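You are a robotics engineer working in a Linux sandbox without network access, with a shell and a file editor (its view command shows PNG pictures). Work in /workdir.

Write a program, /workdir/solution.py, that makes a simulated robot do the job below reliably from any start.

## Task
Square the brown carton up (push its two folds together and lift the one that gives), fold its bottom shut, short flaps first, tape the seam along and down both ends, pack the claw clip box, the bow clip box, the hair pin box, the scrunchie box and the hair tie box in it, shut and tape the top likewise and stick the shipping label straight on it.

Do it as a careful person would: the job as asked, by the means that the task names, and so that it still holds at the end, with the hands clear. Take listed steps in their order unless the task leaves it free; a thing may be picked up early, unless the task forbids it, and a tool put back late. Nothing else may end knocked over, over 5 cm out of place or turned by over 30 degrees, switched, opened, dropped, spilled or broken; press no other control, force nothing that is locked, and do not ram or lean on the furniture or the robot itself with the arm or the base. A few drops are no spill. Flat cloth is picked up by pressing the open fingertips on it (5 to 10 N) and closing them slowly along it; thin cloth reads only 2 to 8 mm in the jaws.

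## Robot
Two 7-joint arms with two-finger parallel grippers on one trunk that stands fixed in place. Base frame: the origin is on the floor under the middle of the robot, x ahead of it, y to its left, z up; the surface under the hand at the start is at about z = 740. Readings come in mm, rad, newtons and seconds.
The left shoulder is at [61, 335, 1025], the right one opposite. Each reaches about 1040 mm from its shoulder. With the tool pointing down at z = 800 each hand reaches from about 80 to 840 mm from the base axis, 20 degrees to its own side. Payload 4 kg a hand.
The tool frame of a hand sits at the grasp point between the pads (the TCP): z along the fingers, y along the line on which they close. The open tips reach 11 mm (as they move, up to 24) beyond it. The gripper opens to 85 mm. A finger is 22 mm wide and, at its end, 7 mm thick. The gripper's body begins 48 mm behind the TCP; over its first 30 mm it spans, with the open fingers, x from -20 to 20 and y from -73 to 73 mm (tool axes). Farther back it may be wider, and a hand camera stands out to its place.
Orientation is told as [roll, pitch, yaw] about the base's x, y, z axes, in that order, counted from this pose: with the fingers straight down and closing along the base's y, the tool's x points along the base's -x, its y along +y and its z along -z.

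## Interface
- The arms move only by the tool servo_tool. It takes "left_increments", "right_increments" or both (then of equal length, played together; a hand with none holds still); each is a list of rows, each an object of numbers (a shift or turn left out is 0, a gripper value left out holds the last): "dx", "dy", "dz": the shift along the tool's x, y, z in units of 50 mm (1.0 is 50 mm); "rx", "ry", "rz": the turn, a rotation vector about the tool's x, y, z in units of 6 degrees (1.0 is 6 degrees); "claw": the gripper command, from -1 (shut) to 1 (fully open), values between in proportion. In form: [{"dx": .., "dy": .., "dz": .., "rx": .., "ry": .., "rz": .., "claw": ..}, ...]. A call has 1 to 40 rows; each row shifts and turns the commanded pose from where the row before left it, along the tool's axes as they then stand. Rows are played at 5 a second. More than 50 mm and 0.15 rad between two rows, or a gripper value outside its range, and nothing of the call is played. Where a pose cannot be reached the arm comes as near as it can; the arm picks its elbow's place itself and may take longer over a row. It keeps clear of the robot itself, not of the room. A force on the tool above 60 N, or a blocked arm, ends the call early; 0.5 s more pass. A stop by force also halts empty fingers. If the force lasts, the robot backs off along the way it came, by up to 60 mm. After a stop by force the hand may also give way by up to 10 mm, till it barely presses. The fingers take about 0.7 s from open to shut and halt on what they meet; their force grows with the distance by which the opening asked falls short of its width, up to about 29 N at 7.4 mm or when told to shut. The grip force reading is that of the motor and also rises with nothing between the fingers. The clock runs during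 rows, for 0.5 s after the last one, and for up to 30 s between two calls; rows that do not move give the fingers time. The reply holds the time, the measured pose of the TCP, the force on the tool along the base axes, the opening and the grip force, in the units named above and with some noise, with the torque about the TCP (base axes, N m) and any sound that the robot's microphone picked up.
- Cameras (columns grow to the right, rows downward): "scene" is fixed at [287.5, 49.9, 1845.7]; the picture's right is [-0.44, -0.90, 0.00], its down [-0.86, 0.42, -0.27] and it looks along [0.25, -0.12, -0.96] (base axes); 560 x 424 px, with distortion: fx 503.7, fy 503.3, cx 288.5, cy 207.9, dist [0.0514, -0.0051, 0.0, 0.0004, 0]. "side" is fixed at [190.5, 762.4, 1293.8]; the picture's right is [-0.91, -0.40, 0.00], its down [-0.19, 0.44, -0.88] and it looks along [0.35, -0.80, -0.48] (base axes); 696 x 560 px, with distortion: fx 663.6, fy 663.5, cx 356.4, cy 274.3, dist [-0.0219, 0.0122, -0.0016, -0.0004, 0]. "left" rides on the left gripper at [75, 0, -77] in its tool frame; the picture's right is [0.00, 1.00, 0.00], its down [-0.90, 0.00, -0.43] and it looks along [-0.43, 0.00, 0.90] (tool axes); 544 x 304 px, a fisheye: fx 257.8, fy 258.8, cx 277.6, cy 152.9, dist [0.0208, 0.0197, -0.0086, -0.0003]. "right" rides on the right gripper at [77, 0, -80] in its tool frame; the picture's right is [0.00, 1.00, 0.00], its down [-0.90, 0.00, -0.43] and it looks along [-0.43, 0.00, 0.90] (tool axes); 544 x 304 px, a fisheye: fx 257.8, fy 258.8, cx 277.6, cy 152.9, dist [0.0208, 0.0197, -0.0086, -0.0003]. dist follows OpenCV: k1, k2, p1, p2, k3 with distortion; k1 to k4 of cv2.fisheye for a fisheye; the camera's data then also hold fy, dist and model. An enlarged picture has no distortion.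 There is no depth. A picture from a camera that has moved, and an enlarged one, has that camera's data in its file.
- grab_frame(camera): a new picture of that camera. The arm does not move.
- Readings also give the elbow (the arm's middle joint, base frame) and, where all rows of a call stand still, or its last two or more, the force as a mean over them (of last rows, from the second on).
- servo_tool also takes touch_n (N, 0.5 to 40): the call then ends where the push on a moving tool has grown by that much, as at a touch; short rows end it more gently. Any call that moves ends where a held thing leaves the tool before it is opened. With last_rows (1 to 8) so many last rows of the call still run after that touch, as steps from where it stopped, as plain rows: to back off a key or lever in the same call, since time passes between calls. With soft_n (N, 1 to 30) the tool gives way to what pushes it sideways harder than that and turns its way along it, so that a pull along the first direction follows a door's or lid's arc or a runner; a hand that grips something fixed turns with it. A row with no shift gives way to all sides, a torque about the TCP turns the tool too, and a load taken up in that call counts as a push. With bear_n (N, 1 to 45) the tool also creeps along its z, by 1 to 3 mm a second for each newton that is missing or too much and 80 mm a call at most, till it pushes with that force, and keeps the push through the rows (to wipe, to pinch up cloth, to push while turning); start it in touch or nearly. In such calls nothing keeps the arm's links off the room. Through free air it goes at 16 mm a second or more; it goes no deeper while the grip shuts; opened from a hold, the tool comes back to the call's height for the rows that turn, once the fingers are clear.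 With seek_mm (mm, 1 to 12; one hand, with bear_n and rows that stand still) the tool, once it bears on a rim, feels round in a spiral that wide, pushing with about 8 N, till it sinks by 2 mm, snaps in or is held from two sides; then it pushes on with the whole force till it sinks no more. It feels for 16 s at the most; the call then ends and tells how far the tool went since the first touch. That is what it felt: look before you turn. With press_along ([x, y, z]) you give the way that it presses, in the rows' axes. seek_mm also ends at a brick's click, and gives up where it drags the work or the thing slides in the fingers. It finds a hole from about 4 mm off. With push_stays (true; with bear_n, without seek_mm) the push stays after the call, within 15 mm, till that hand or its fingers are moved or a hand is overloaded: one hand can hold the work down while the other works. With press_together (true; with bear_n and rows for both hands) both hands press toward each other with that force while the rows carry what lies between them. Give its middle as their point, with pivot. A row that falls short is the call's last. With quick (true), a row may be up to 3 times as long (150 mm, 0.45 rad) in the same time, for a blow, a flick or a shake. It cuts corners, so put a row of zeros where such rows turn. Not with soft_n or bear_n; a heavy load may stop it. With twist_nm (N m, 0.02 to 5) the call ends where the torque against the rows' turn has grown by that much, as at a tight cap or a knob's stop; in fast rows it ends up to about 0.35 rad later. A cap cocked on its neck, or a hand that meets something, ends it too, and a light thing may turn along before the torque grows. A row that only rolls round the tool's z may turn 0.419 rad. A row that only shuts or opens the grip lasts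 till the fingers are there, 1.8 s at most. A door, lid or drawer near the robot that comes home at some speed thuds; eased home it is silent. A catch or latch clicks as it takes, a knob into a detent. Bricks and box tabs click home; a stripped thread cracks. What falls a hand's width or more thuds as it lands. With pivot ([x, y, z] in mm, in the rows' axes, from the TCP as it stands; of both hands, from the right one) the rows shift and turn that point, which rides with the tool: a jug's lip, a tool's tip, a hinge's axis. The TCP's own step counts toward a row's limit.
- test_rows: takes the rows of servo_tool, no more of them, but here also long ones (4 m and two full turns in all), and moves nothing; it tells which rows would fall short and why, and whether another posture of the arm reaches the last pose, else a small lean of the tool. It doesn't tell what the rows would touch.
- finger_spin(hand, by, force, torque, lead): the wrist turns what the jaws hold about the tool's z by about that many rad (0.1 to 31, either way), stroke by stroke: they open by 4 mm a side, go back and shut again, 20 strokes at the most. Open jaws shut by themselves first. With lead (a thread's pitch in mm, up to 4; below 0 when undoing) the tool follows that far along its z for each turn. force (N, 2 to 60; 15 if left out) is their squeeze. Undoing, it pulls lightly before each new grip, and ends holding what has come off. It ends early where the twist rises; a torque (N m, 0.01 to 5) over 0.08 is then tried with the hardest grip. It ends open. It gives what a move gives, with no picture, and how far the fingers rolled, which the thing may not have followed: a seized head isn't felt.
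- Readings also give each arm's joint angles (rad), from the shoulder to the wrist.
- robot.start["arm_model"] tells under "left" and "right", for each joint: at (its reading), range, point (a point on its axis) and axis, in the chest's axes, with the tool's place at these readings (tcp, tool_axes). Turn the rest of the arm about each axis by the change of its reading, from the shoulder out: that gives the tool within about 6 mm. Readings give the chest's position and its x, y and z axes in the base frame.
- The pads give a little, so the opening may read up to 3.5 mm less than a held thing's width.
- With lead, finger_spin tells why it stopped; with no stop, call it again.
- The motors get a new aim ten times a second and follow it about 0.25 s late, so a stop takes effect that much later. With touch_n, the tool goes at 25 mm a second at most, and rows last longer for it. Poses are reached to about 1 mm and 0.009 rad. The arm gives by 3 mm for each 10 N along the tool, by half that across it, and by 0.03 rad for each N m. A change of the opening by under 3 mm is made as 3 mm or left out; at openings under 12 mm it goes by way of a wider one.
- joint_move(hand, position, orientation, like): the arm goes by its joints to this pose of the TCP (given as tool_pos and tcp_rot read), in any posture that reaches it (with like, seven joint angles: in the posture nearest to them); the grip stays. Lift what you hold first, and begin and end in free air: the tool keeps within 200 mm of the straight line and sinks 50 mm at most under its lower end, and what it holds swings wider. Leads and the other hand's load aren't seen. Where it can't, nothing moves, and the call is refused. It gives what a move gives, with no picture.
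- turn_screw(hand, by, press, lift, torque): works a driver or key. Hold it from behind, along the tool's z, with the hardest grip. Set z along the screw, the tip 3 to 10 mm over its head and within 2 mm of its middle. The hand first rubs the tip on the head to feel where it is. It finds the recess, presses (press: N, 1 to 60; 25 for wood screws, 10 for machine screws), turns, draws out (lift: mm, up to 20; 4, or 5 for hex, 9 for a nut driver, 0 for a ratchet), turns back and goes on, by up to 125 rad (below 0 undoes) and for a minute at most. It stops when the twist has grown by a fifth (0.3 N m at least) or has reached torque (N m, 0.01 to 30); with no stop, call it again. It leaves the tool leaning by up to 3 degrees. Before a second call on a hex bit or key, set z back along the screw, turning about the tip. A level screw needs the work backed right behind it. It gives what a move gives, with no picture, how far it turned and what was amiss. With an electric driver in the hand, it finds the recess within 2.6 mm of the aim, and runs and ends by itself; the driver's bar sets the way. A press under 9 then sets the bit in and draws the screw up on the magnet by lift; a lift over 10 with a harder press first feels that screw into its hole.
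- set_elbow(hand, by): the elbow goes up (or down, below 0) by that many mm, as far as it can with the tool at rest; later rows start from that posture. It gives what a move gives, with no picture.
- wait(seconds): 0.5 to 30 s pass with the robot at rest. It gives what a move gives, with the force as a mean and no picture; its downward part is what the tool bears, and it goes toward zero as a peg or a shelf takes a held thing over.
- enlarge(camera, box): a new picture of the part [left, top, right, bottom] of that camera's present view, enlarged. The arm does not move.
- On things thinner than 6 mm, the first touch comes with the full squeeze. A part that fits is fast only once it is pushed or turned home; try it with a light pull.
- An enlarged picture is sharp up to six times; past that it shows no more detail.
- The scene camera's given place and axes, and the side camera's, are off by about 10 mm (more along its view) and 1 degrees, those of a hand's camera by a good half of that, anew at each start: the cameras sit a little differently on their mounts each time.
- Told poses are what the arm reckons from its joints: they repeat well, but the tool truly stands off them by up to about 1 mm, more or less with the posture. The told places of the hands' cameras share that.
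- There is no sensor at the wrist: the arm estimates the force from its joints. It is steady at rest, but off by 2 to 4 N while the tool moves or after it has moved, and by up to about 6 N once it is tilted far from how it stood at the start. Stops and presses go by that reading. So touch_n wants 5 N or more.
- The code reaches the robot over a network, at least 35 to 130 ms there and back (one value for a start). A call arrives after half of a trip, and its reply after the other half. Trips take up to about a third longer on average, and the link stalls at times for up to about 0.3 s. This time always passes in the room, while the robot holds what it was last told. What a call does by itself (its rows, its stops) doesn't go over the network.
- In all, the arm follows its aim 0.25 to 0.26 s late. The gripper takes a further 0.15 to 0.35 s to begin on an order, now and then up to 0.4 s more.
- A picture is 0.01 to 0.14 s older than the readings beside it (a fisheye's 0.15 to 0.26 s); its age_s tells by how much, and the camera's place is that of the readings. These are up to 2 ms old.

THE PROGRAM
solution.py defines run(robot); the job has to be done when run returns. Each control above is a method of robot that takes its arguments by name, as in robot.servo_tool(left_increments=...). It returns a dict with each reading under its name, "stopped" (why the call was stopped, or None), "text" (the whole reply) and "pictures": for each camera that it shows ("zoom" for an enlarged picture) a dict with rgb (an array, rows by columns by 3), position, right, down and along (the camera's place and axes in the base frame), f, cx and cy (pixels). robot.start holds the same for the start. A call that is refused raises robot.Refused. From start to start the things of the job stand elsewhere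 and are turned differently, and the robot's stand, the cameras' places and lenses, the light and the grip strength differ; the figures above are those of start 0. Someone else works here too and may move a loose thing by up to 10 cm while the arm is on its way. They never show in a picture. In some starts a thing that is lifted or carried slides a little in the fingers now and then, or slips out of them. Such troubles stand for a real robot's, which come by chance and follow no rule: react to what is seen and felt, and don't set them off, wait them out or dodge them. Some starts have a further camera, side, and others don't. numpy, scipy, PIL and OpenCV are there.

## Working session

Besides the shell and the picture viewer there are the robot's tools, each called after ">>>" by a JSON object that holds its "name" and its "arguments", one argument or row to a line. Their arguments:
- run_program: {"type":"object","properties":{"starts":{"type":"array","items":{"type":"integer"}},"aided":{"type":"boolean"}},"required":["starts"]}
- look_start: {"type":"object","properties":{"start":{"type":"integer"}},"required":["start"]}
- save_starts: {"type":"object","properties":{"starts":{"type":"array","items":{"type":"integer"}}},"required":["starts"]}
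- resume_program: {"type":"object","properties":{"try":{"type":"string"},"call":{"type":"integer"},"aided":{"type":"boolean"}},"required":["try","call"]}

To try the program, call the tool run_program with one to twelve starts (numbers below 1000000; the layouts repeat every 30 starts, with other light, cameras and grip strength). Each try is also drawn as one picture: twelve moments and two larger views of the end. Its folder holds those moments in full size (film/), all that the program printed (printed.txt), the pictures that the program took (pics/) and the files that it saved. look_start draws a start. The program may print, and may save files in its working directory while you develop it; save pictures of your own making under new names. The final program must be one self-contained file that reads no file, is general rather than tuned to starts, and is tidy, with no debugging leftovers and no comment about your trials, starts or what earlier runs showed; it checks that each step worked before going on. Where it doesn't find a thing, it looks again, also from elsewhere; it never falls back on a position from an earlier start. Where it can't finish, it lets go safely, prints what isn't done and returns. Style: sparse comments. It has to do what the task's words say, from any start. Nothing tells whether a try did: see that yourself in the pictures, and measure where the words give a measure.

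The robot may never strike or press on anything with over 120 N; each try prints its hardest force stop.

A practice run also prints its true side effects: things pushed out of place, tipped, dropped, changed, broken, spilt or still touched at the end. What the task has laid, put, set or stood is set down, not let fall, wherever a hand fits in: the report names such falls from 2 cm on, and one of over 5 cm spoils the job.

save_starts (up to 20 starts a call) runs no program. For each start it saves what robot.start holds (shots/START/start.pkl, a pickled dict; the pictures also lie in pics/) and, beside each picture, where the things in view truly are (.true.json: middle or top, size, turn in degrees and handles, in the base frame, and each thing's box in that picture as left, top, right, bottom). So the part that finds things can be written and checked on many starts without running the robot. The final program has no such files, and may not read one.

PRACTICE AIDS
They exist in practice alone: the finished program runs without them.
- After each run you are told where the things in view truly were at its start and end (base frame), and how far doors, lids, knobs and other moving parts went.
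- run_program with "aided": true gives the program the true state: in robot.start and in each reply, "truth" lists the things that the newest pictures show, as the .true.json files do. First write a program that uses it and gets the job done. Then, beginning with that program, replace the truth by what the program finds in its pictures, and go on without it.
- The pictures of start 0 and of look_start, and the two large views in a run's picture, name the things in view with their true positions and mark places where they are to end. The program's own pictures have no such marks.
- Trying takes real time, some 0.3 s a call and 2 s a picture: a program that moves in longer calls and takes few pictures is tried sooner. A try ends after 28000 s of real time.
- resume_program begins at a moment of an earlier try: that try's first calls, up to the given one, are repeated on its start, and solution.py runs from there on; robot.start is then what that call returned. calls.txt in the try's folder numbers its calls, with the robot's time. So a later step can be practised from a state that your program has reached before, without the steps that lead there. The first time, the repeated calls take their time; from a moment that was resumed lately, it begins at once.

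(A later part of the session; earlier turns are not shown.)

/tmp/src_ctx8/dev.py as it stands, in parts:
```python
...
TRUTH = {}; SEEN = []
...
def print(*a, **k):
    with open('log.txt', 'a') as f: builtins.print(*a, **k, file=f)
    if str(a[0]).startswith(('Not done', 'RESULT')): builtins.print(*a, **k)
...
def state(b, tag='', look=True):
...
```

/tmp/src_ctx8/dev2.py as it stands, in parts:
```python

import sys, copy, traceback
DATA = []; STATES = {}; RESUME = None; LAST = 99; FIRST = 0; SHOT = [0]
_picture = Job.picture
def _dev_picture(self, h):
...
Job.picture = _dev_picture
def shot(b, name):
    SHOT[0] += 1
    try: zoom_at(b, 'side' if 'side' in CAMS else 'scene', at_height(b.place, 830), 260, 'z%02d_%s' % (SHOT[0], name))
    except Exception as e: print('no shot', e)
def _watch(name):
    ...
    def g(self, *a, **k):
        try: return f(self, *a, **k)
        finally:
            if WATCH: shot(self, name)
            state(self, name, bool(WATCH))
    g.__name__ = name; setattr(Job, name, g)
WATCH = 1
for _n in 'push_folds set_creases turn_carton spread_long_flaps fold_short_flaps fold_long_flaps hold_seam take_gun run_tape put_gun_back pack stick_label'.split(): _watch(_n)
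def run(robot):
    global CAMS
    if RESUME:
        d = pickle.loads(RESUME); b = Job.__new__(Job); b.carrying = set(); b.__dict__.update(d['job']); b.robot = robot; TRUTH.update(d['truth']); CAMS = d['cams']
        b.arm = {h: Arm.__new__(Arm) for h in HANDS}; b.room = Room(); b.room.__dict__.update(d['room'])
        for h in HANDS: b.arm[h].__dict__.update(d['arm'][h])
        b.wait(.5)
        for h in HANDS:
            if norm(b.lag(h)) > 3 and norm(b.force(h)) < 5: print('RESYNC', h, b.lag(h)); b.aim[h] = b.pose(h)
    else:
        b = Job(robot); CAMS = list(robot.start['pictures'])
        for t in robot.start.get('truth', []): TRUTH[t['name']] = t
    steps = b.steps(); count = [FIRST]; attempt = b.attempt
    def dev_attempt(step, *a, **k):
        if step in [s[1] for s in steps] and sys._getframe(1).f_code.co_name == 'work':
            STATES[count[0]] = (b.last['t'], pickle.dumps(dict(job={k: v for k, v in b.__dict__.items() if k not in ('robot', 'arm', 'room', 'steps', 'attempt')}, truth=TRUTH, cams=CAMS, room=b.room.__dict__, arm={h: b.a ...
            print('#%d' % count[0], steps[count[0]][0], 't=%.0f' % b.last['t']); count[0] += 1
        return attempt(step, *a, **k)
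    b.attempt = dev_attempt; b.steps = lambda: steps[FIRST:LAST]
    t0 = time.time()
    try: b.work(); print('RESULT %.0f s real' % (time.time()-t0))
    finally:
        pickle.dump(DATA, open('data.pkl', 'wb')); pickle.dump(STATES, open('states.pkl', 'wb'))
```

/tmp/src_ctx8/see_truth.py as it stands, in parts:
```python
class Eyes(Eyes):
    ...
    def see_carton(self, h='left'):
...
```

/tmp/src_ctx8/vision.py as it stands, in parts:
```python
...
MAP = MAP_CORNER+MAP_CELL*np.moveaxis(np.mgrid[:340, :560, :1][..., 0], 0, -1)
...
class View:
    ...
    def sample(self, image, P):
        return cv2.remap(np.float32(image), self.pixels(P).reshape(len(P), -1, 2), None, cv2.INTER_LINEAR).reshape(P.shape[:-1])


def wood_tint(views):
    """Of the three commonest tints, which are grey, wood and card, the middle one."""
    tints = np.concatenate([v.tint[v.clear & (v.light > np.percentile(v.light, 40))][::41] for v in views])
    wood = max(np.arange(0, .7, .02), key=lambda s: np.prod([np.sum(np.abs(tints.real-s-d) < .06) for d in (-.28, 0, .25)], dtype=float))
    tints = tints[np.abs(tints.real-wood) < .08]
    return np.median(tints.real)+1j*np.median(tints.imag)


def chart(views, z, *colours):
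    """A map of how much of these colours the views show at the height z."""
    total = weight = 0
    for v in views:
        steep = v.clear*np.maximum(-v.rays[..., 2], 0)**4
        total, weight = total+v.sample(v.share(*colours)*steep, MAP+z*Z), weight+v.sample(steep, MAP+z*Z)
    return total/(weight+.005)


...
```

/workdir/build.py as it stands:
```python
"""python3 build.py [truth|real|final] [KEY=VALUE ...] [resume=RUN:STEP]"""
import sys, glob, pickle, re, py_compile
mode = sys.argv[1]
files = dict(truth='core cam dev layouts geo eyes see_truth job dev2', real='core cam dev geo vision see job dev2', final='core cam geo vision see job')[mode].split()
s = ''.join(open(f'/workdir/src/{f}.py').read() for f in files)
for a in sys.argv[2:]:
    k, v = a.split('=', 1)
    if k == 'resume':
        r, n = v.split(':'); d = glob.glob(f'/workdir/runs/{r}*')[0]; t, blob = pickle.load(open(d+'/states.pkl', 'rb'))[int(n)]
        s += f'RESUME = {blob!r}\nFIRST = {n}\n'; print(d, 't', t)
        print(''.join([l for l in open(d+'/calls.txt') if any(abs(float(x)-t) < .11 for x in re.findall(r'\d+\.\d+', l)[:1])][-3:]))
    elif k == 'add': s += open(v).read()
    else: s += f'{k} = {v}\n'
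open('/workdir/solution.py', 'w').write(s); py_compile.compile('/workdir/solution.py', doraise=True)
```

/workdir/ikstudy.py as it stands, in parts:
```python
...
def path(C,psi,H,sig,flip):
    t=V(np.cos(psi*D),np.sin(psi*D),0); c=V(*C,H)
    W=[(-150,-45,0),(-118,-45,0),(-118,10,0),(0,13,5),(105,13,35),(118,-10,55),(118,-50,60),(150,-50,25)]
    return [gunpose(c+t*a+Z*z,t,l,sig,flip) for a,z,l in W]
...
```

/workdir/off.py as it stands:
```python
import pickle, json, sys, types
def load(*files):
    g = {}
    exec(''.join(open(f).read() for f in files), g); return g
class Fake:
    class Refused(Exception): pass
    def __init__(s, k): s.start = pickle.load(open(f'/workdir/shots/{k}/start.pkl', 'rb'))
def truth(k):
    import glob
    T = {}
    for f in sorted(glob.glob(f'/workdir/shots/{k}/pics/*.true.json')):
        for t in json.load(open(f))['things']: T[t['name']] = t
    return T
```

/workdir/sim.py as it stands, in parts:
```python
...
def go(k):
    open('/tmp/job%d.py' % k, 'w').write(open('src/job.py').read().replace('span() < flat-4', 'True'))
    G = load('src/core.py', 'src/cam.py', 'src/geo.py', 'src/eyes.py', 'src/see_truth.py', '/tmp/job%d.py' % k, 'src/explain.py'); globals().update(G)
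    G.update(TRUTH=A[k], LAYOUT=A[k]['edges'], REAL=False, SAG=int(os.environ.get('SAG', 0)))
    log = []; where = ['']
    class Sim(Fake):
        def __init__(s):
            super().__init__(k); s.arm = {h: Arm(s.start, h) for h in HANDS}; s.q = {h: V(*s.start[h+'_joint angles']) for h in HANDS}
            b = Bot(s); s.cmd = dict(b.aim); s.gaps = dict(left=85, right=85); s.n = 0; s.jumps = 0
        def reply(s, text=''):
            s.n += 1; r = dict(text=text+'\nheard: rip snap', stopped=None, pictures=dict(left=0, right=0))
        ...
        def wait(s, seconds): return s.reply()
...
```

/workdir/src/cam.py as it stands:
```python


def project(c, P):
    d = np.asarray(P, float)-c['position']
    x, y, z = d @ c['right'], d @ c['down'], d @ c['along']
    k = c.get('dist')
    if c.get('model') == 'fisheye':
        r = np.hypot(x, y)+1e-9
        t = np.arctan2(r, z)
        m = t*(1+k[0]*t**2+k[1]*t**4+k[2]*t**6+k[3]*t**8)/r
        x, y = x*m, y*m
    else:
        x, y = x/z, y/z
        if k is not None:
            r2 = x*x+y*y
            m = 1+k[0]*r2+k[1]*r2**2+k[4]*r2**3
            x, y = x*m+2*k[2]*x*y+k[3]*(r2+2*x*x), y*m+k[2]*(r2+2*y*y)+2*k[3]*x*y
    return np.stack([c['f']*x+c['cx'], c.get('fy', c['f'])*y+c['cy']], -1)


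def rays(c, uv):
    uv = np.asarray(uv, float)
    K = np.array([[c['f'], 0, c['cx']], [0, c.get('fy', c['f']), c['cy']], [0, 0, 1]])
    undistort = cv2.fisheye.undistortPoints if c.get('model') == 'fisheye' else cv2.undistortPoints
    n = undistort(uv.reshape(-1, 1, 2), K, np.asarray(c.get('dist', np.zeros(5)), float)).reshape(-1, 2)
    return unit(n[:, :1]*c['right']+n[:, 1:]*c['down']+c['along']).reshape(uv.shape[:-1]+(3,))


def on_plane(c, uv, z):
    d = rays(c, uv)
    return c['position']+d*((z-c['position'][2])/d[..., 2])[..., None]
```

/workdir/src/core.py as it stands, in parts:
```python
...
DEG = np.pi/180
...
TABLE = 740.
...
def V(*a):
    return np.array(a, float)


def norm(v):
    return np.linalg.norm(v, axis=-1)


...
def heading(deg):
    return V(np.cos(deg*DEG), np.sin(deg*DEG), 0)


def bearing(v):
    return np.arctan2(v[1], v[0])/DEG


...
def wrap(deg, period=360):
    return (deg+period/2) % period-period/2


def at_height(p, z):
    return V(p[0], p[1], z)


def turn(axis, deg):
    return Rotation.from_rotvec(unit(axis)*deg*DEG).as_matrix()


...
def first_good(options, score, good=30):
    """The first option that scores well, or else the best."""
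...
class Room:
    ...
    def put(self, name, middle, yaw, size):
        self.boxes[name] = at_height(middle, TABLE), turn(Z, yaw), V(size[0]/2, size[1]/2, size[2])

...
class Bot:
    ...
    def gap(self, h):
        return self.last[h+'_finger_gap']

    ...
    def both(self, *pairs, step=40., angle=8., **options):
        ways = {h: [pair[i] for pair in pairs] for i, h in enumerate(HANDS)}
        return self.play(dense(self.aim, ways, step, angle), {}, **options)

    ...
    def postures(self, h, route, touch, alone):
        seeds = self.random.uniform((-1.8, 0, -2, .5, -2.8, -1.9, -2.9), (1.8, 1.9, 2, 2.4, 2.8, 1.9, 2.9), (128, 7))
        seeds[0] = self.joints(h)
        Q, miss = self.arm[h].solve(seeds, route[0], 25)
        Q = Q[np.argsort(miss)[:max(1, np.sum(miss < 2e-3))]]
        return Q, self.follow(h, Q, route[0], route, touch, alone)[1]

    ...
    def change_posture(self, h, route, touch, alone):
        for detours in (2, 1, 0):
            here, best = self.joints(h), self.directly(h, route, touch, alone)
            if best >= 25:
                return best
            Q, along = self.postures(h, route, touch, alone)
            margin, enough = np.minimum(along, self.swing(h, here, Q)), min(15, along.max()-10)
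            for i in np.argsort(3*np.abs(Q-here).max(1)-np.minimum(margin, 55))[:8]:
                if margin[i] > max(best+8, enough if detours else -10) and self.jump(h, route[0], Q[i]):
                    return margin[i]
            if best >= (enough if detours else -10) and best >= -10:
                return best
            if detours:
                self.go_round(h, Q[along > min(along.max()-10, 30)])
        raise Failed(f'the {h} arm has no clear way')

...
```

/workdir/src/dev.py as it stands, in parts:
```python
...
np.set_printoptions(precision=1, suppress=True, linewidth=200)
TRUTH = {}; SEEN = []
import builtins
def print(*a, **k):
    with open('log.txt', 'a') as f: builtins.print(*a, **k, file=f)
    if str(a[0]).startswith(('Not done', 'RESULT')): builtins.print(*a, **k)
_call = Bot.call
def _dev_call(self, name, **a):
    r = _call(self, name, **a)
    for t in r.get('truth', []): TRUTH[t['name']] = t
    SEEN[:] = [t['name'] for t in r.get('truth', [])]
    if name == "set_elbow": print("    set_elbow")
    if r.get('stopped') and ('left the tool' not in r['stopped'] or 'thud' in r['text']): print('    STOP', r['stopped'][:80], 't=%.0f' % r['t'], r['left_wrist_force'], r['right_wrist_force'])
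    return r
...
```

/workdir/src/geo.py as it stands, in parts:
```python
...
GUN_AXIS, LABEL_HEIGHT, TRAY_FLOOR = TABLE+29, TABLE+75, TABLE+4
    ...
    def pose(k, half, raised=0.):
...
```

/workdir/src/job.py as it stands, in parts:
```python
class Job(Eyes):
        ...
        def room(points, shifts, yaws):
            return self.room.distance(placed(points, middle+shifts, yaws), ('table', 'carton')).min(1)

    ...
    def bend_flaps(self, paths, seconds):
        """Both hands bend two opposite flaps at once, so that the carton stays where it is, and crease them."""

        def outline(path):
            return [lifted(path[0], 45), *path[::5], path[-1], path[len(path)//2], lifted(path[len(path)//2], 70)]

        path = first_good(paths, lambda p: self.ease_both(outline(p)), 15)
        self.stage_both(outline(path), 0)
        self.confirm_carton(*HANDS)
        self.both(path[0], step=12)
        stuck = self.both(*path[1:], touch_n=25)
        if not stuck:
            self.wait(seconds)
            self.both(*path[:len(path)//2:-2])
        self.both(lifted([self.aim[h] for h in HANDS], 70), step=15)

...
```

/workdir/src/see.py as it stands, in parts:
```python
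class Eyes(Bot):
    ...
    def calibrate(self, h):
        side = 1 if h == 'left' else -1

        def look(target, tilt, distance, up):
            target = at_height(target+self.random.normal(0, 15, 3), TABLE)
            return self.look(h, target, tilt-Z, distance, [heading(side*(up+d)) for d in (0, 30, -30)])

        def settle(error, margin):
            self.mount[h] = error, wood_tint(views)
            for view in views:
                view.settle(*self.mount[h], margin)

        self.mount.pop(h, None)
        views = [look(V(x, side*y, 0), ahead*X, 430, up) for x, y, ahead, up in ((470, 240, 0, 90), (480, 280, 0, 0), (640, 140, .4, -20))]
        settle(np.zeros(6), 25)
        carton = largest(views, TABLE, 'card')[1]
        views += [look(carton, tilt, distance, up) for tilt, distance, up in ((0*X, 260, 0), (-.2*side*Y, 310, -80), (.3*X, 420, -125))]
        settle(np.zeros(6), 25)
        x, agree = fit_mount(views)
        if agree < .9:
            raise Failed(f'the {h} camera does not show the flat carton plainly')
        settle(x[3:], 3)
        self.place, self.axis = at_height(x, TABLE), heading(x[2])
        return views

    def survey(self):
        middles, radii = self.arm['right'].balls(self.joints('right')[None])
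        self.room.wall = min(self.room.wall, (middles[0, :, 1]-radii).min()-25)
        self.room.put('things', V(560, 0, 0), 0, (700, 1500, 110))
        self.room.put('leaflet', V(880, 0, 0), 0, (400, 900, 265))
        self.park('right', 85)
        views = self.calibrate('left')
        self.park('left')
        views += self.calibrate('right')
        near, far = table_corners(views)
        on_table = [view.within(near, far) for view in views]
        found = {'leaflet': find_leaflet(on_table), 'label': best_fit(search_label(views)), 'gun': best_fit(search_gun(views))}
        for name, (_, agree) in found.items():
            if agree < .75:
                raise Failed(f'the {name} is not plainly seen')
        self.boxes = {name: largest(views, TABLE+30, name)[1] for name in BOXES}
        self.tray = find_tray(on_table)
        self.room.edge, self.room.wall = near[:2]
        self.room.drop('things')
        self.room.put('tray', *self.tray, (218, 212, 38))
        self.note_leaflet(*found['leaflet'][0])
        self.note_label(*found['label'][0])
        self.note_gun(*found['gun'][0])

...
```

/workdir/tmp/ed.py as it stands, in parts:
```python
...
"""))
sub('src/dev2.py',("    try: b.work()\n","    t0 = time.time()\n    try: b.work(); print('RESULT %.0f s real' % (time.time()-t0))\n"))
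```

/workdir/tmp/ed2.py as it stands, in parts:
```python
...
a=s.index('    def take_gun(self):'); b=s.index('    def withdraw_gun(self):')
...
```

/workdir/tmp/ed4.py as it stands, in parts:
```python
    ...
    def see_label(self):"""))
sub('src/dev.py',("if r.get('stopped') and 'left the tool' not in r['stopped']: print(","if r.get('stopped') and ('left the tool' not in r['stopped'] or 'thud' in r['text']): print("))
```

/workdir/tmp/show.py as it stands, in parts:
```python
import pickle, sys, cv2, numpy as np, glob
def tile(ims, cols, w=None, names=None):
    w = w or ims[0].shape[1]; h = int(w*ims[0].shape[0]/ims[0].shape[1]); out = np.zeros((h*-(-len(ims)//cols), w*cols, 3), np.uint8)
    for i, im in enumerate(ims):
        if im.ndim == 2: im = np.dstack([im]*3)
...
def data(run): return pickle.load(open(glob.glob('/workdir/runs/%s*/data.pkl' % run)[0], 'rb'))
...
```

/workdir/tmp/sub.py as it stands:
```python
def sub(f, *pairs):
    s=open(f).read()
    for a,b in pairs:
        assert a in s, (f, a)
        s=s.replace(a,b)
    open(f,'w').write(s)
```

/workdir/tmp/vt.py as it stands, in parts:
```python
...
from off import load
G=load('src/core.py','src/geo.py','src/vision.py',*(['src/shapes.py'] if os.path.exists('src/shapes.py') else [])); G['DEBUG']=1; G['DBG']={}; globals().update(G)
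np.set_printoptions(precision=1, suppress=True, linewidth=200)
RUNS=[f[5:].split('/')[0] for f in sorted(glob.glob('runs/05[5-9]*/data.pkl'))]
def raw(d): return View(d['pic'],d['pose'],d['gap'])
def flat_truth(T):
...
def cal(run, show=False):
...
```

```bash
cd /workdir && cat > tmp/e.py <<'E'
from sub import sub
sub('src/job.py',('''        stuck = self.both(*path[1:], touch_n=25)
        if not stuck:
            self.wait(seconds)
            self.both(*path[:len(path)//2:-2])
''','''        self.both(*path[1:], touch_n=25)
        self.wait(seconds)
        reached = np.argmin([norm(left[0]-self.aim['left'][0]) for left, _ in path])
        self.both(*path[reached:min(reached-1, len(path)//2):-2] or path[:1])
'''))
sub('build.py',("truth='core cam dev layouts geo eyes see_truth job dev2', real='core cam dev geo vision see job dev2', final='core cam geo vision see job'","real='core cam dev geo vision shapes see job dev2', final='core geo vision shapes see job'"))
s=open('src/dev2.py').read(); a=s.index('_picture = Job.picture'); b=s.index('def shot')
s=s[:a]+'''_view = Job.view
SKIP = ('robot', 'last', 'arm', 'room', 'random', 'views', 'steps', 'attempt')
def _dev_view(self, h):
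    v = _view(self, h); names = [f.name for f in traceback.extract_stack()]
    tag = [n for n in names if n.startswith(('see_', 'survey', 'confirm', 'seam_is'))] or [names[-2]]
    DATA.append(dict(tag=tag[-1], hand=h, pic=LASTPIC[0], pose=self.pose(h), gap=self.gap(h), t=self.last['t'], truth=copy.deepcopy(TRUTH), seen=list(SEEN),
                     me={k: copy.deepcopy(v) for k, v in self.__dict__.items() if k not in SKIP}))
    return v
Job.view = _dev_view
_best = best_fit
def best_fit(*a):
    r = _best(*a); AGREE.append(r[1]); return r
AGREE = []
def I(v): return str([int(round(x)) for x in np.ravel(v)]).replace(' ', '')
def _errors(self, name, a, r):
    T = TRUTH; n = 'brown carton '
    if name == 'see_carton':
        s = 'roll %d %s yaw %.0f shear %.0f flaps %s' % (self.roll, I(self.place[:2]), bearing(self.axis), self.shear, I(self.flaps))
        if n+'back wall' in SEEN and n[:-1] in SEEN:
            side = 'bottom' if self.roll < 180 else 'top'; c = T[n[:-1]]
            s += ' err %s %.1f true %.0f %s' % (I((self.place-(V(*c['centre'])+T[n+'back wall']['centre'])/2)[:2]), wrap(bearing(self.axis)-c['yaw'], 180), T.get(n+'left wall', {'now': 0})['now'], I([T.get(n+k+' '+side+' flap', {'now': 0})['now'] for k in ('left', 'right', 'front', 'back')]))
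        return s
    if name == 'see_gun':
        h = r[0]+r[1] @ V(-235, 30, 0); g = T.get('blue tape gun')
        return '%s up %s' % (I(h), I(r[1][2]*10))+(' err %s %.1f tilt %d' % (I(h-g['handles'][0]), wrap(bearing(r[1][:, 0])-g['yaw']), g['tilt']) if g else '')
    if name == 'see_grip':
        p, R = self.pose('left'); p0, R0 = self.in_hand; s0 = np.arcsin(R0[0, 2])/DEG; s = '%.1f %s gap %.1f' % (s0, p0, self.gap('left')); g = T.get('blue tape gun')
        if g:
            A = R @ R0.T; h, m = (V(*g['handles'][0])-p) @ A, (V(*g['centre'])-p) @ A
            sag = np.arctan2(h[2]-m[2], m[0]-h[0])/DEG; m = m @ turn(Y, sag); s += ' true %.1f %.1f %.1f' % (s0+sag, m[0]+142, -m[2])
        return s
    if name == 'see_box':
        b = T.get(a[0]); return '%s up %s' % (I(r[0]), I(r[1][2]*10))+(' err %s %.0f tilt %d' % (I(r[0]-b['centre']), wrap(bearing(r[1][:, 0])-b['yaw'], 90), b['tilt']) if b else '')
    if name == 'see_label':
        b = T.get('shipping label'); return I(r[0])+(' err %s %.1f' % (I(r[0]-b['centre']), wrap(bearing(r[1][:, 0])-b['yaw']-90)) if b else '')
    if name == 'survey': return 'edge %.0f wall %.0f mounts %s' % (self.room.edge, self.room.wall, [m[0] for m in self.mount.values()])
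    if name == 'confirm': return '%s %s %.2f' % (a[0], I(a[2][0][0]-a[1]), a[2][1])
    return str(r)
def _log(name):
    f = getattr(Job, name)
    def g(self, *a, **k):
        n = len(DATA); del AGREE[:]
        if name == 'confirm': print('    confirm', _errors(self, name, a, 0)); return f(self, *a)
        r = f(self, *a, **k); print('    %s @%d%s' % (name, n, '+%d' % (len(DATA)-n) if len(DATA)-n > 1 else ''), _errors(self, name, a, r), I(np.array(AGREE)*100)); return r
    g.__name__ = name; setattr(Job, name, g)
for _n in 'see_carton see_gun see_grip see_box see_label survey confirm seam_is_taped'.split(): _log(_n)
'''+s[b:]
s=s.replace("""        try: return f(self, *a, **k)
        finally:""","""        try: return f(self, *a, **k)
        except Failed: raise
        except Exception: print(traceback.format_exc()); raise
        finally:""").replace("WATCH = 1\n","WATCH = 0\n").replace("'push_folds set_creases","'survey square_up push_folds set_creases").replace("            state(self, name, bool(WATCH))","            state(self, name, bool(WATCH))")
s=s.replace("if k not in ('robot', 'arm', 'room', 'steps', 'attempt')}","if k not in ('robot', 'arm', 'room', 'steps', 'attempt', 'views')}")
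s=s.replace("""        if step in [s[1] for s in steps] and sys._getframe(1).f_code.co_name == 'work':""","""        if sys._getframe(1).f_code.co_name == 'work':""")
s=s.replace("print('RESULT %.0f s real' % (time.time()-t0))","print('RESULT %.0f s real, %d troubles: %s' % (time.time()-t0, len(TROUBLES), '; '.join(t[:70] for t in TROUBLES[:4])))")
open('src/dev2.py','w').write(s)
sub('src/dev.py',("    if str(a[0]).startswith(('Not done', 'RESULT'))","    if re.match(r'\\w+: ', str(a[0])): TROUBLES.append(a[0])\n    if str(a[0]).startswith(('Not done', 'RESULT', 'The '))"),("TRUTH = {}; SEEN = []","TRUTH = {}; SEEN = []; TROUBLES = []; LASTPIC = [0]"),
("    for t in r.get('truth', []): TRUTH","    if name == 'grab_frame': LASTPIC[0] = r['pictures'][a['camera']]\n    for t in r.get('truth', []): TRUTH"))
open('src/see_sim.py','w').write('''
def fit_gun(views, pose, *a): return pose, 1
def fit_box(views, name, pose, *a): return pose, 1
def fit_label(views, pose): return pose, 1
def fit_carton(views, *a): return a, 1
def stands_out(*a): return V(1, 1)
def wood_tint(v): return 0
def fit_mount(v): c = TRUTH['brown carton']; return np.r_[(V(*c['centre'])+75*heading(c['yaw']))[:2], c['yaw'], np.zeros(6)], 1
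def largest(v, z, name): return 0, V(*TRUTH['brown carton' if name == 'card' else name]['centre'])
def table_corners(v): return V(LAYOUT[0], LAYOUT[1], 0), 0
def find_leaflet(v): l = TRUTH['carton leaflet']; R = turn(Z, l['yaw']); return (at_height(l['centre'], TABLE)-96*R[:, 1], R), 1
def find_tray(v): t = TRUTH['white order tray']; return at_height(t['centre'], 0), t['yaw']
def search_label(v): l = TRUTH['shipping label']; yield (V(*l['centre']), turn(Z, l['yaw']+90)), 1
def search_gun(v): g = TRUTH['blue tape gun']; G = turn(Z, g['yaw']); yield (at_height(g['handles'][0], GUN_AXIS)+G @ V(235, -30, 0), G), 1
def search_box(v, name, f): b = TRUTH[name]; yield (V(*b['centre']), turn(Z, b['yaw'])), 1
def search_carton(v, place, axis, rolls, shear, flaps): yield (place, axis, rolls[0], shear, flaps), 1
class NoView:
    def settle(s, *a): pass
    def within(s, *a): return s
class Eyes(Eyes):
    asked = ()
    def view(self, h): return NoView()
    def is_packed(self, name):
        self.see_carton('right'); self.asked += (name,); return self.asked.count(name) > 1
''')
sub('sim.py',("'src/cam.py', 'src/geo.py', 'src/eyes.py', 'src/see_truth.py',","'src/geo.py', 'src/vision.py', 'src/shapes.py', 'src/see.py', 'src/see_sim.py',"))
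E
python3 tmp/e.py && python3 build.py real && time python3 sim.py 0 1 2 3 8 28 | cut -c1-900
```

```text
multiprocessing.pool.RemoteTraceback: 
"""
Traceback (most recent call last):
  File "/workdir/sim.py", line 65, in go
    try: [step[1](*step[2:]) for step in J.steps()]
          ~~~~~~~^^^^^^^^^^^
  File "<string>", line 1543, in tape_seam
  File "<string>", line 1514, in run_tape
  File "<string>", line 1095, in see_grip
AttributeError: 'NoView' object has no attribute 'pose'
"""

The above exception was the direct cause of the following exception:

Traceback (most recent call last):
  File "/workdir/sim.py", line 71, in <module>
    for r in p.imap(go, list(map(int, sys.argv[1:])) or range(30)): print(r, flush=True)
             ~~~~~~^^^^^^^^^^^^^^^^^^^^^^^^^^^^^^^^^^^^^^^^^^^^^^^
AttributeError: 'NoView' object has no attribute 'pose'

real	0m14.863s
user	0m28.095s
sys	0m0.396s
```

```bash
cd /workdir && sed -i 's/    def view(self, h): return NoView()/    def view(self, h): v = NoView(); v.pose = self.pose(h); return v/' src/see_sim.py && time python3 sim.py 0 1 2 3 8 28 | cut -c1-1100
```

```text
 0 ok calls 420 jumps 23 spot [490. -70.] 48 ARMS:park270:-6:l:7:6:[1664]:[386  -1 992]:[475 -27 854]
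 1 ok calls 448 jumps 32 spot [ 470. -110.] 60 ARMS:park270:-13:l:7:6:[1664]:[366 -40 988]:[447 -71 854]
 2 ok calls 455 jumps 31 spot [470. -90.] 60 hold_seam90:r:6:[13 space/ball3 @3/7] ARMS:park270:-14:l:7:6:[1664]:[366 -24 988]:[447 -51 854]
 3 ok calls 451 jumps 28 spot [ 480. -110.] 56 turn_carton0:r:-20:[30 tray/ball10 @4/32] ARMS:stick_label270:-9:l:7:7:[1661]:[397 -98 858]:[459 -69 854]
 8 ok calls 456 jumps 36 spot [490.   0.] 40 hold_seam90:r:6:[6 space/ball3 @2/7]
28 ok calls 449 jumps 32 spot [490.   0.] 52 hold_seam90:r:1:[8 space/ball3 @2/7] ARMS:park270:-13:l:7:6:[1664]:[387  50 992]:[472  41 854]
real	2m18.042s
user	4m23.516s
sys	0m1.648s
```

```bash
cd /workdir && cat > tmp/e.py <<'E'
from sub import sub
sub('src/core.py',("""            Q, along = self.postures(h, route, touch, alone)
            margin""","""            Q, along = first_good((self.postures(h, route, touch, alone) for _ in range(4)), lambda found: found[1].max(), 10)
            margin"""))
E
python3 tmp/e.py && python3 build.py real LAST=2
```

```text
(no output)
```

>>> {"name": "run_program", "arguments": {
  "starts": [70,71],
  "aided": true
}}

```text
start 70: the program ran to its end; ended at 398 s after 254 calls; force stops 0; side effects: none; picture: runs/060_start70/film.png
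truly, at the start (base frame, mm): brown carton middle [471.0, 47.0, 742.0], turned -99.0 degrees; claw clip box middle [464.0, -434.0, 761.0], turned 78.0 degrees; brown carton inside top [432.0, 54.0, 818.0], turned -99.0 degrees; bow clip box middle [489.0, -339.0, 757.0], turned 73.0 degrees; hair pin box middle [529.0, -454.0, 754.0], turned 74.0 degrees; scrunchie box middle [591.0, -358.0, 761.0], turned 80.0 degrees; hair tie box middle [591.0, -467.0, 758.0], turned 77.0 degrees; shipping label middle [502.0, 423.0, 815.0], turned -105.0 degrees; brown carton left wall middle [476.0, 77.0, 748.0], turned to 2.0 degrees (shut 90.0, open 0.0); brown carton left bottom flap middle [397.0, 90.0, 748.0], turned to 0.0 degrees (shut 90.0, open 0.0); brown carton front bottom flap middle [389.0, 61.0, 742.0], turned to 0.0 degrees (shut 90.0, open 0.0); brown carton left top flap middle [555.0, 64.0, 748.0], turned to 0.0 degrees (shut 90.0, open 0.0); brown carton front top flap middle [554.0, 34.0, 742.0], turned to 0.0 degrees (shut 90.0, open 0.0); brown carton back wall middle [447.0, -101.0, 751.0], turned to 178.0 degrees (shut 90.0, open 0.0); brown carton back bottom flap middle [365.0, -87.0, 751.0], turned to 0.0 degrees (shut 90.0, open 0.0); brown carton back top flap middle [530.0, -114.0, 751.0], turned to 0.0 degrees (shut 90.0, open 0.0)
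truly, at the end (base frame, mm): brown carton middle [471.0, 47.0, 742.0], turned -99.0 degrees; claw clip box middle [464.0, -434.0, 761.0], turned 78.0 degrees; brown carton inside top [432.0, 54.0, 818.0], turned -99.0 degrees; bow clip box middle [489.0, -339.0, 757.0], turned 73.0 degrees; hair pin box middle [529.0, -454.0, 754.0], turned 74.0 degrees; scrunchie box middle [591.0, -358.0, 761.0], turned 80.0 degrees; hair tie box middle [591.0, -467.0, 758.0], turned 77.0 degrees; shipping label middle [502.0, 423.0, 815.0], turned -105.0 degrees; label feeder middle [535.0, 414.0, 793.0], turned -105.0 degrees; blue tape gun middle [486.0, 242.0, 769.0], turned 0.0 degrees; white order tray middle [539.0, -403.0, 747.0], turned 76.0 degrees; brown carton right top flap middle [522.0, -143.0, 744.0], turned to -0.0 degrees (shut 90.0, open 0.0); brown carton back wall middle [447.0, -101.0, 751.0], turned to 178.0 degrees (shut 90.0, open 0.0); brown carton left bottom flap middle [397.0, 90.0, 748.0], turned to 0.0 degrees (shut 90.0, open 0.0); brown carton back top flap middle [530.0, -114.0, 751.0], turned to 0.0 degrees (shut 90.0, open 0.0); brown carton left wall middle [476.0, 77.0, 748.0], turned to 2.0 degrees (shut 90.0, open 0.0)
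truly, parts that move: brown carton left wall turns from 90 (shut) to 0 (open) degrees: 2 at the start, 2 to 2 on the way, 2 at the end; brown carton left bottom flap turns from 90 (shut) to 0 (open) degrees: 0 at the start, 0 to 0 on the way, 0 at the end; brown carton front bottom flap turns from 90 (shut) to 0 (open) degrees: 0 at the start, 0 to 0 on the way, 0 at the end; brown carton left top flap turns from 90 (shut) to 0 (open) degrees: 0 at the start, 0 to 0 on the way, 0 at the end; brown carton front top flap turns from 90 (shut) to 0 (open) degrees: 0 at the start, 0 to 0 on the way, 0 at the end; brown carton back wall turns from 90 (shut) to 0 (open) degrees: 178 at the start, 178 to 178 on the way, 178 at the end; brown carton back bottom flap turns from 90 (shut) to 0 (open) degrees: 0 at the start, 0 to 0 on the way, 0 at the end; brown carton back top flap turns from 90 (shut) to 0 (open) degrees: 0 at the start, 0 to 0 on the way, 0 at the end
Not done: find the things, square the carton up
RESULT 338 s real, 5 troubles: survey: 'module' object is not callable. Did you mean: 'copy.copy(...); survey: 'module' object is not callable. Did you mean: 'copy.copy(...); survey: 'module' object is not callable. Did you mean: 'copy.copy(...); survey: the right camera does not show the flat carton plainly

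start 71: the program ran to its end; ended at 303 s after 181 calls; force stops 0; side effects: none; picture: runs/060_start71/film.png
truly, at the start (base frame, mm): brown carton middle [595.0, 143.0, 742.0], turned -88.0 degrees; claw clip box middle [673.0, -412.0, 761.0], turned 175.0 degrees; brown carton inside top [555.0, 141.0, 818.0], turned -88.0 degrees; bow clip box middle [576.0, -398.0, 757.0], turned 170.0 degrees; hair pin box middle [686.0, -345.0, 754.0], turned 171.0 degrees; scrunchie box middle [583.0, -294.0, 761.0], turned 177.0 degrees; hair tie box middle [691.0, -281.0, 758.0], turned 174.0 degrees; shipping label middle [651.0, 509.0, 815.0], turned -104.0 degrees; brown carton left bottom flap middle [514.0, 170.0, 748.0], turned to 0.0 degrees (shut 90.0, open 0.0); brown carton front bottom flap middle [511.0, 140.0, 742.0], turned to 0.0 degrees (shut 90.0, open 0.0); brown carton left wall middle [594.0, 173.0, 748.0], turned to 2.0 degrees (shut 90.0, open 0.0); blue tape gun middle [616.0, 334.0, 769.0], turned -1.0 degrees; brown carton left top flap middle [674.0, 175.0, 748.0], turned to 0.0 degrees (shut 90.0, open 0.0); brown carton back bottom flap middle [515.0, -10.0, 751.0], turned to 0.0 degrees (shut 90.0, open 0.0); white order tray middle [634.0, -341.0, 747.0], turned 173.0 degrees; brown carton front top flap middle [679.0, 145.0, 742.0], turned to 0.0 degrees (shut 90.0, open 0.0)
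truly, at the end (base frame, mm): brown carton middle [595.0, 143.0, 742.0], turned -88.0 degrees; claw clip box middle [673.0, -412.0, 761.0], turned 175.0 degrees; brown carton inside top [555.0, 141.0, 818.0], turned -88.0 degrees; bow clip box middle [576.0, -398.0, 757.0], turned 170.0 degrees; hair pin box middle [686.0, -345.0, 754.0], turned 171.0 degrees; scrunchie box middle [583.0, -294.0, 761.0], turned 177.0 degrees; hair tie box middle [691.0, -281.0, 758.0], turned 174.0 degrees; shipping label middle [651.0, 509.0, 815.0], turned -104.0 degrees; blue tape gun middle [616.0, 334.0, 769.0], turned -1.0 degrees; brown carton left bottom flap middle [514.0, 170.0, 748.0], turned to 0.0 degrees (shut 90.0, open 0.0); brown carton front bottom flap middle [511.0, 140.0, 742.0], turned to 0.0 degrees (shut 90.0, open 0.0); white order tray middle [634.0, -341.0, 747.0], turned 173.0 degrees; brown carton left wall middle [594.0, 173.0, 748.0], turned to 2.0 degrees (shut 90.0, open 0.0); brown carton right bottom flap middle [520.0, -40.0, 744.0], turned to -0.0 degrees (shut 90.0, open 0.0)
truly, parts that move: brown carton left bottom flap turns from 90 (shut) to 0 (open) degrees: 0 at the start, 0 to 0 on the way, 0 at the end; brown carton front bottom flap turns from 90 (shut) to 0 (open) degrees: 0 at the start, 0 to 0 on the way, 0 at the end; brown carton left wall turns from 90 (shut) to 0 (open) degrees: 2 at the start, 2 to 2 on the way, 2 at the end; brown carton left top flap turns from 90 (shut) to 0 (open) degrees: 0 at the start, 0 to 0 on the way, 0 at the end; brown carton back bottom flap turns from 90 (shut) to 0 (open) degrees: 0 at the start, 0 to 0 on the way, 0 at the end; brown carton front top flap turns from 90 (shut) to 0 (open)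 degrees: 0 at the start, 0 to 0 on the way, 0 at the end; brown carton back wall turns from 90 (shut) to 0 (open) degrees: 178 at the start, 178 to 178 on the way, 178 at the end; brown carton back top flap turns from 90 (shut) to 0 (open) degrees: 0 at the start, 0 to 0 on the way, 0 at the end
Not done: find the things, square the carton up
RESULT 248 s real, 5 troubles: survey: the right arm has no clear way; survey: the right arm has no clear way; survey: the right arm has no clear way; survey: the right arm has no clear way
```

```bash
cd /workdir && sed -i 's/^import sys, copy, traceback/import sys, traceback\nfrom copy import deepcopy/; s/copy\.deepcopy/deepcopy/g' src/dev2.py; grep -v -E "^  |^Trace|^Type|^$" runs/060_start71/log.txt | cut -c1-150 | head -8; cat > tmp/v12.py <<'E'
from vt import *
D=data('060_start70'); print([(i,d['hand'][0]) for i,d in enumerate(D)][::6])
for i in range(0,len(D),6):
    vs=[raw(d) for d in D[i:i+6]]; w=wood_tint(vs); w3=wood_tint(vs[:3]); [v.settle(np.zeros(6),w,25) for v in vs]
    x,q=fit_mount(vs); print(i,D[i]['hand'],x[:3]-flat_truth(D[i]['truth']),x[3:],'%.2f %.2f %.2f'%(q,w.real,w3.real))
D=data('060_start71'); print([d['hand'][0] for d in D]); print([d['pose'][0] for d in D[6:12]])
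E
python3 tmp/v12.py;  python3 tmp/show.py 060_start70 "range(12)" 4 280
```

```text
#0 find the things t=0
survey t=72 l[0,0,-1] r[2,2,2] bw=178 lw=2 | c[595,143,742] y-88 t0
survey: the right arm has no clear way
survey t=136 l[-1,0,-1] r[2,1,3] bw=178 lw=2 | c[595,143,742] y-88 t0
survey: the right arm has no clear way
survey t=189 l[-1,-1,0] r[2,1,1] bw=178 lw=2 | c[595,143,742] y-88 t0
survey: the right arm has no clear way
survey t=244 l[-1,0,1] r[0,2,1] bw=178 lw=2 | c[595,143,742] y-88 t0
[(0, 'l'), (6, 'r'), (12, 'l'), (18, 'r'), (24, 'l'), (30, 'r'), (36, 'l'), (42, 'r'), (48, 'l'), (54, 'r')]
0 left [1.5 0.7 0.1] [ 5.1 -3.  -5.5 -0.6 -0.4  0. ] 1.00 0.35 0.35
6 right [-0.3 -0.9 -0.2] [ 4.1 -2.1  6.4  0.2 -0.1  0.5] 1.00 0.38 0.38
12 left [1.8 0.7 0.1] [ 4.  -3.  -5.8 -0.6 -0.3  0.1] 1.00 0.35 0.35
18 right [-0.3 -0.7 -0.2] [ 3.8 -2.   5.8  0.2 -0.1  0.5] 1.00 0.38 0.38
24 left [1.4 0.8 0.1] [ 4.3 -2.5 -5.9 -0.6 -0.2  0.1] 1.00 0.35 0.35
30 right [-0.3 -0.8 -0.2] [ 3.7 -1.9  6.1  0.2 -0.1  0.6] 1.00 0.37 0.38
36 left [1.3 0.8 0.1] [ 4.  -2.2 -5.9 -0.5 -0.2  0.1] 1.00 0.35 0.35
42 right [72.5 -3.9 12.5] [-30.2  25.9 159.2   0.5  -2.1   0.1] 0.48 0.12 0.12
48 left [1.7 0.8 0.1] [ 3.7 -2.7 -5.6 -0.6 -0.2  0.1] 1.00 0.35 0.35
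54 right [-0.4 -0.9 -0.2] [ 3.9 -2.6  6.   0.1 -0.1  0.6] 1.00 0.38 0.38
['l', 'l', 'l', 'l', 'l', 'l', 'r', 'r', 'r', 'l', 'l', 'l', 'l', 'l', 'l', 'r', 'r', 'r', 'l', 'l', 'l', 'l', 'l', 'l', 'r', 'r', 'r', 'l', 'l', 'l', 'l', 'l', 'l', 'r', 'r', 'r', 'l', 'l', 'l', 'l', 'l', 'l', 'r', 'r', 'r']
[array([ 481.7, -221.5, 1067.4]), array([ 457.4, -281.3, 1067.1]), array([ 498.2, -151.7, 1031.7]), array([ 460.9,  221.5, 1066.8]), array([ 434.4,  261.2, 1066.7]), array([ 487. ,  142.1, 1031.2])]
```

View /workdir/tmp/m.png

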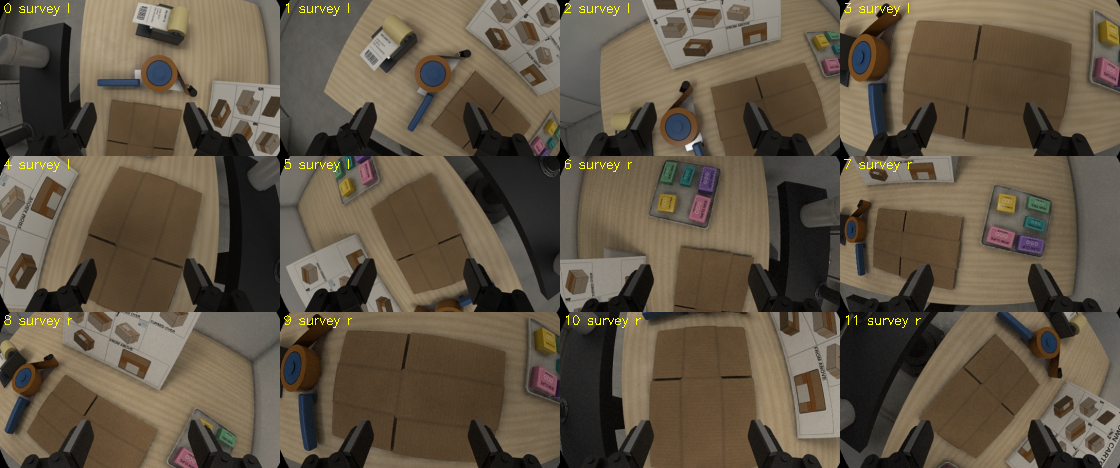

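```bash
cd /workdir && cat > tmp/e.py <<'E'
from sub import sub
s=open('src/vision.py').read(); a=s.index('def wood_tint'); b=s.index('def chart')
s=s[:a]+'''def wood_tint(views):
    """On the table, the wood's tint lies between that of grey things and that of card."""
    spots = MAP[100:220:4, 110:430:4]+TABLE*Z
    tints = np.concatenate([(v.sample(v.tint.real, spots)+1j*v.sample(v.tint.imag, spots))[v.sample(v.clear, spots) == 1] for v in views])
    tints = tints[np.abs(tints.real-np.median(tints.real)) < .1]
    return np.median(tints.real)+1j*np.median(tints.imag)


'''+s[b:]
open('src/vision.py','w').write(s)
sub('src/see.py',('''        def settle(error, margin):
            self.mount[h] = error, wood_tint(views)
            for view in views:
                view.settle(*self.mount[h], margin)

        self.mount.pop(h, None)
''','''        def settle(error, margin):
            for view in views:
                view.settle(error, wood, margin)

        self.mount.pop(h, None)
'''),('''        settle(np.zeros(6), 25)
        carton = largest(views, TABLE, 'card')[1]
''','''        wood = wood_tint(views)
        settle(np.zeros(6), 25)
        carton = largest(views, TABLE, 'card')[1]
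        self.room.put('leaflet', carton+400*X, 0, (400, 900, 265))
'''),('''        settle(x[3:], 3)
''','''        settle(x[3:], 3)
        self.mount[h] = x[3:], wood
'''),("self.room.put('leaflet', V(880, 0, 0), 0, (400, 900, 265))","self.room.put('leaflet', V(880, 0, 0), 0, (400, 900, 265))"))
E
python3 tmp/e.py; cat > tmp/v12.py <<'E'
from vt import *
np.set_printoptions(precision=2)
for r,idx in (('060_start70',range(0,60,6)),('060_start71',(0,6,9,15))):
    D=data(r); print(np.array([wood_tint([raw(d) for d in D[i:i+3]]) for i in idx]))
for r in RUNS:
    D=data(r); C=cal(r); print(np.array([wood_tint([raw(d) for d in D[i:i+3]])-C[h][1] for i,h in ((0,'left'),(6,'right'))]),end='')
E
python3 tmp/v12.py; python3 build.py real
```

```text
[0.36+0.06j 0.38+0.05j 0.36+0.06j 0.38+0.06j 0.36+0.06j 0.38+0.05j 0.36+0.06j 0.38+0.05j 0.36+0.06j 0.38+0.05j]
[0.36+0.06j 0.43+0.07j 0.36+0.06j 0.43+0.07j]
[ 0.-0.j -0.+0.j][ 0.+0.j -0.+0.j][0.-0.j 0.+0.j][ 0.+0.j -0.+0.j][ 0.+0.j -0.-0.j][0.01+0.j 0.  -0.j][0.+0.j 0.+0.j][0.01+0.j 0.01+0.j][0.+0.j 0.-0.j][ 0.  +0.j -0.01-0.j][0.  +0.j 0.01+0.j][0.01+0.j 0.01+0.j][ 0.01+0.j -0.  -0.j]
```

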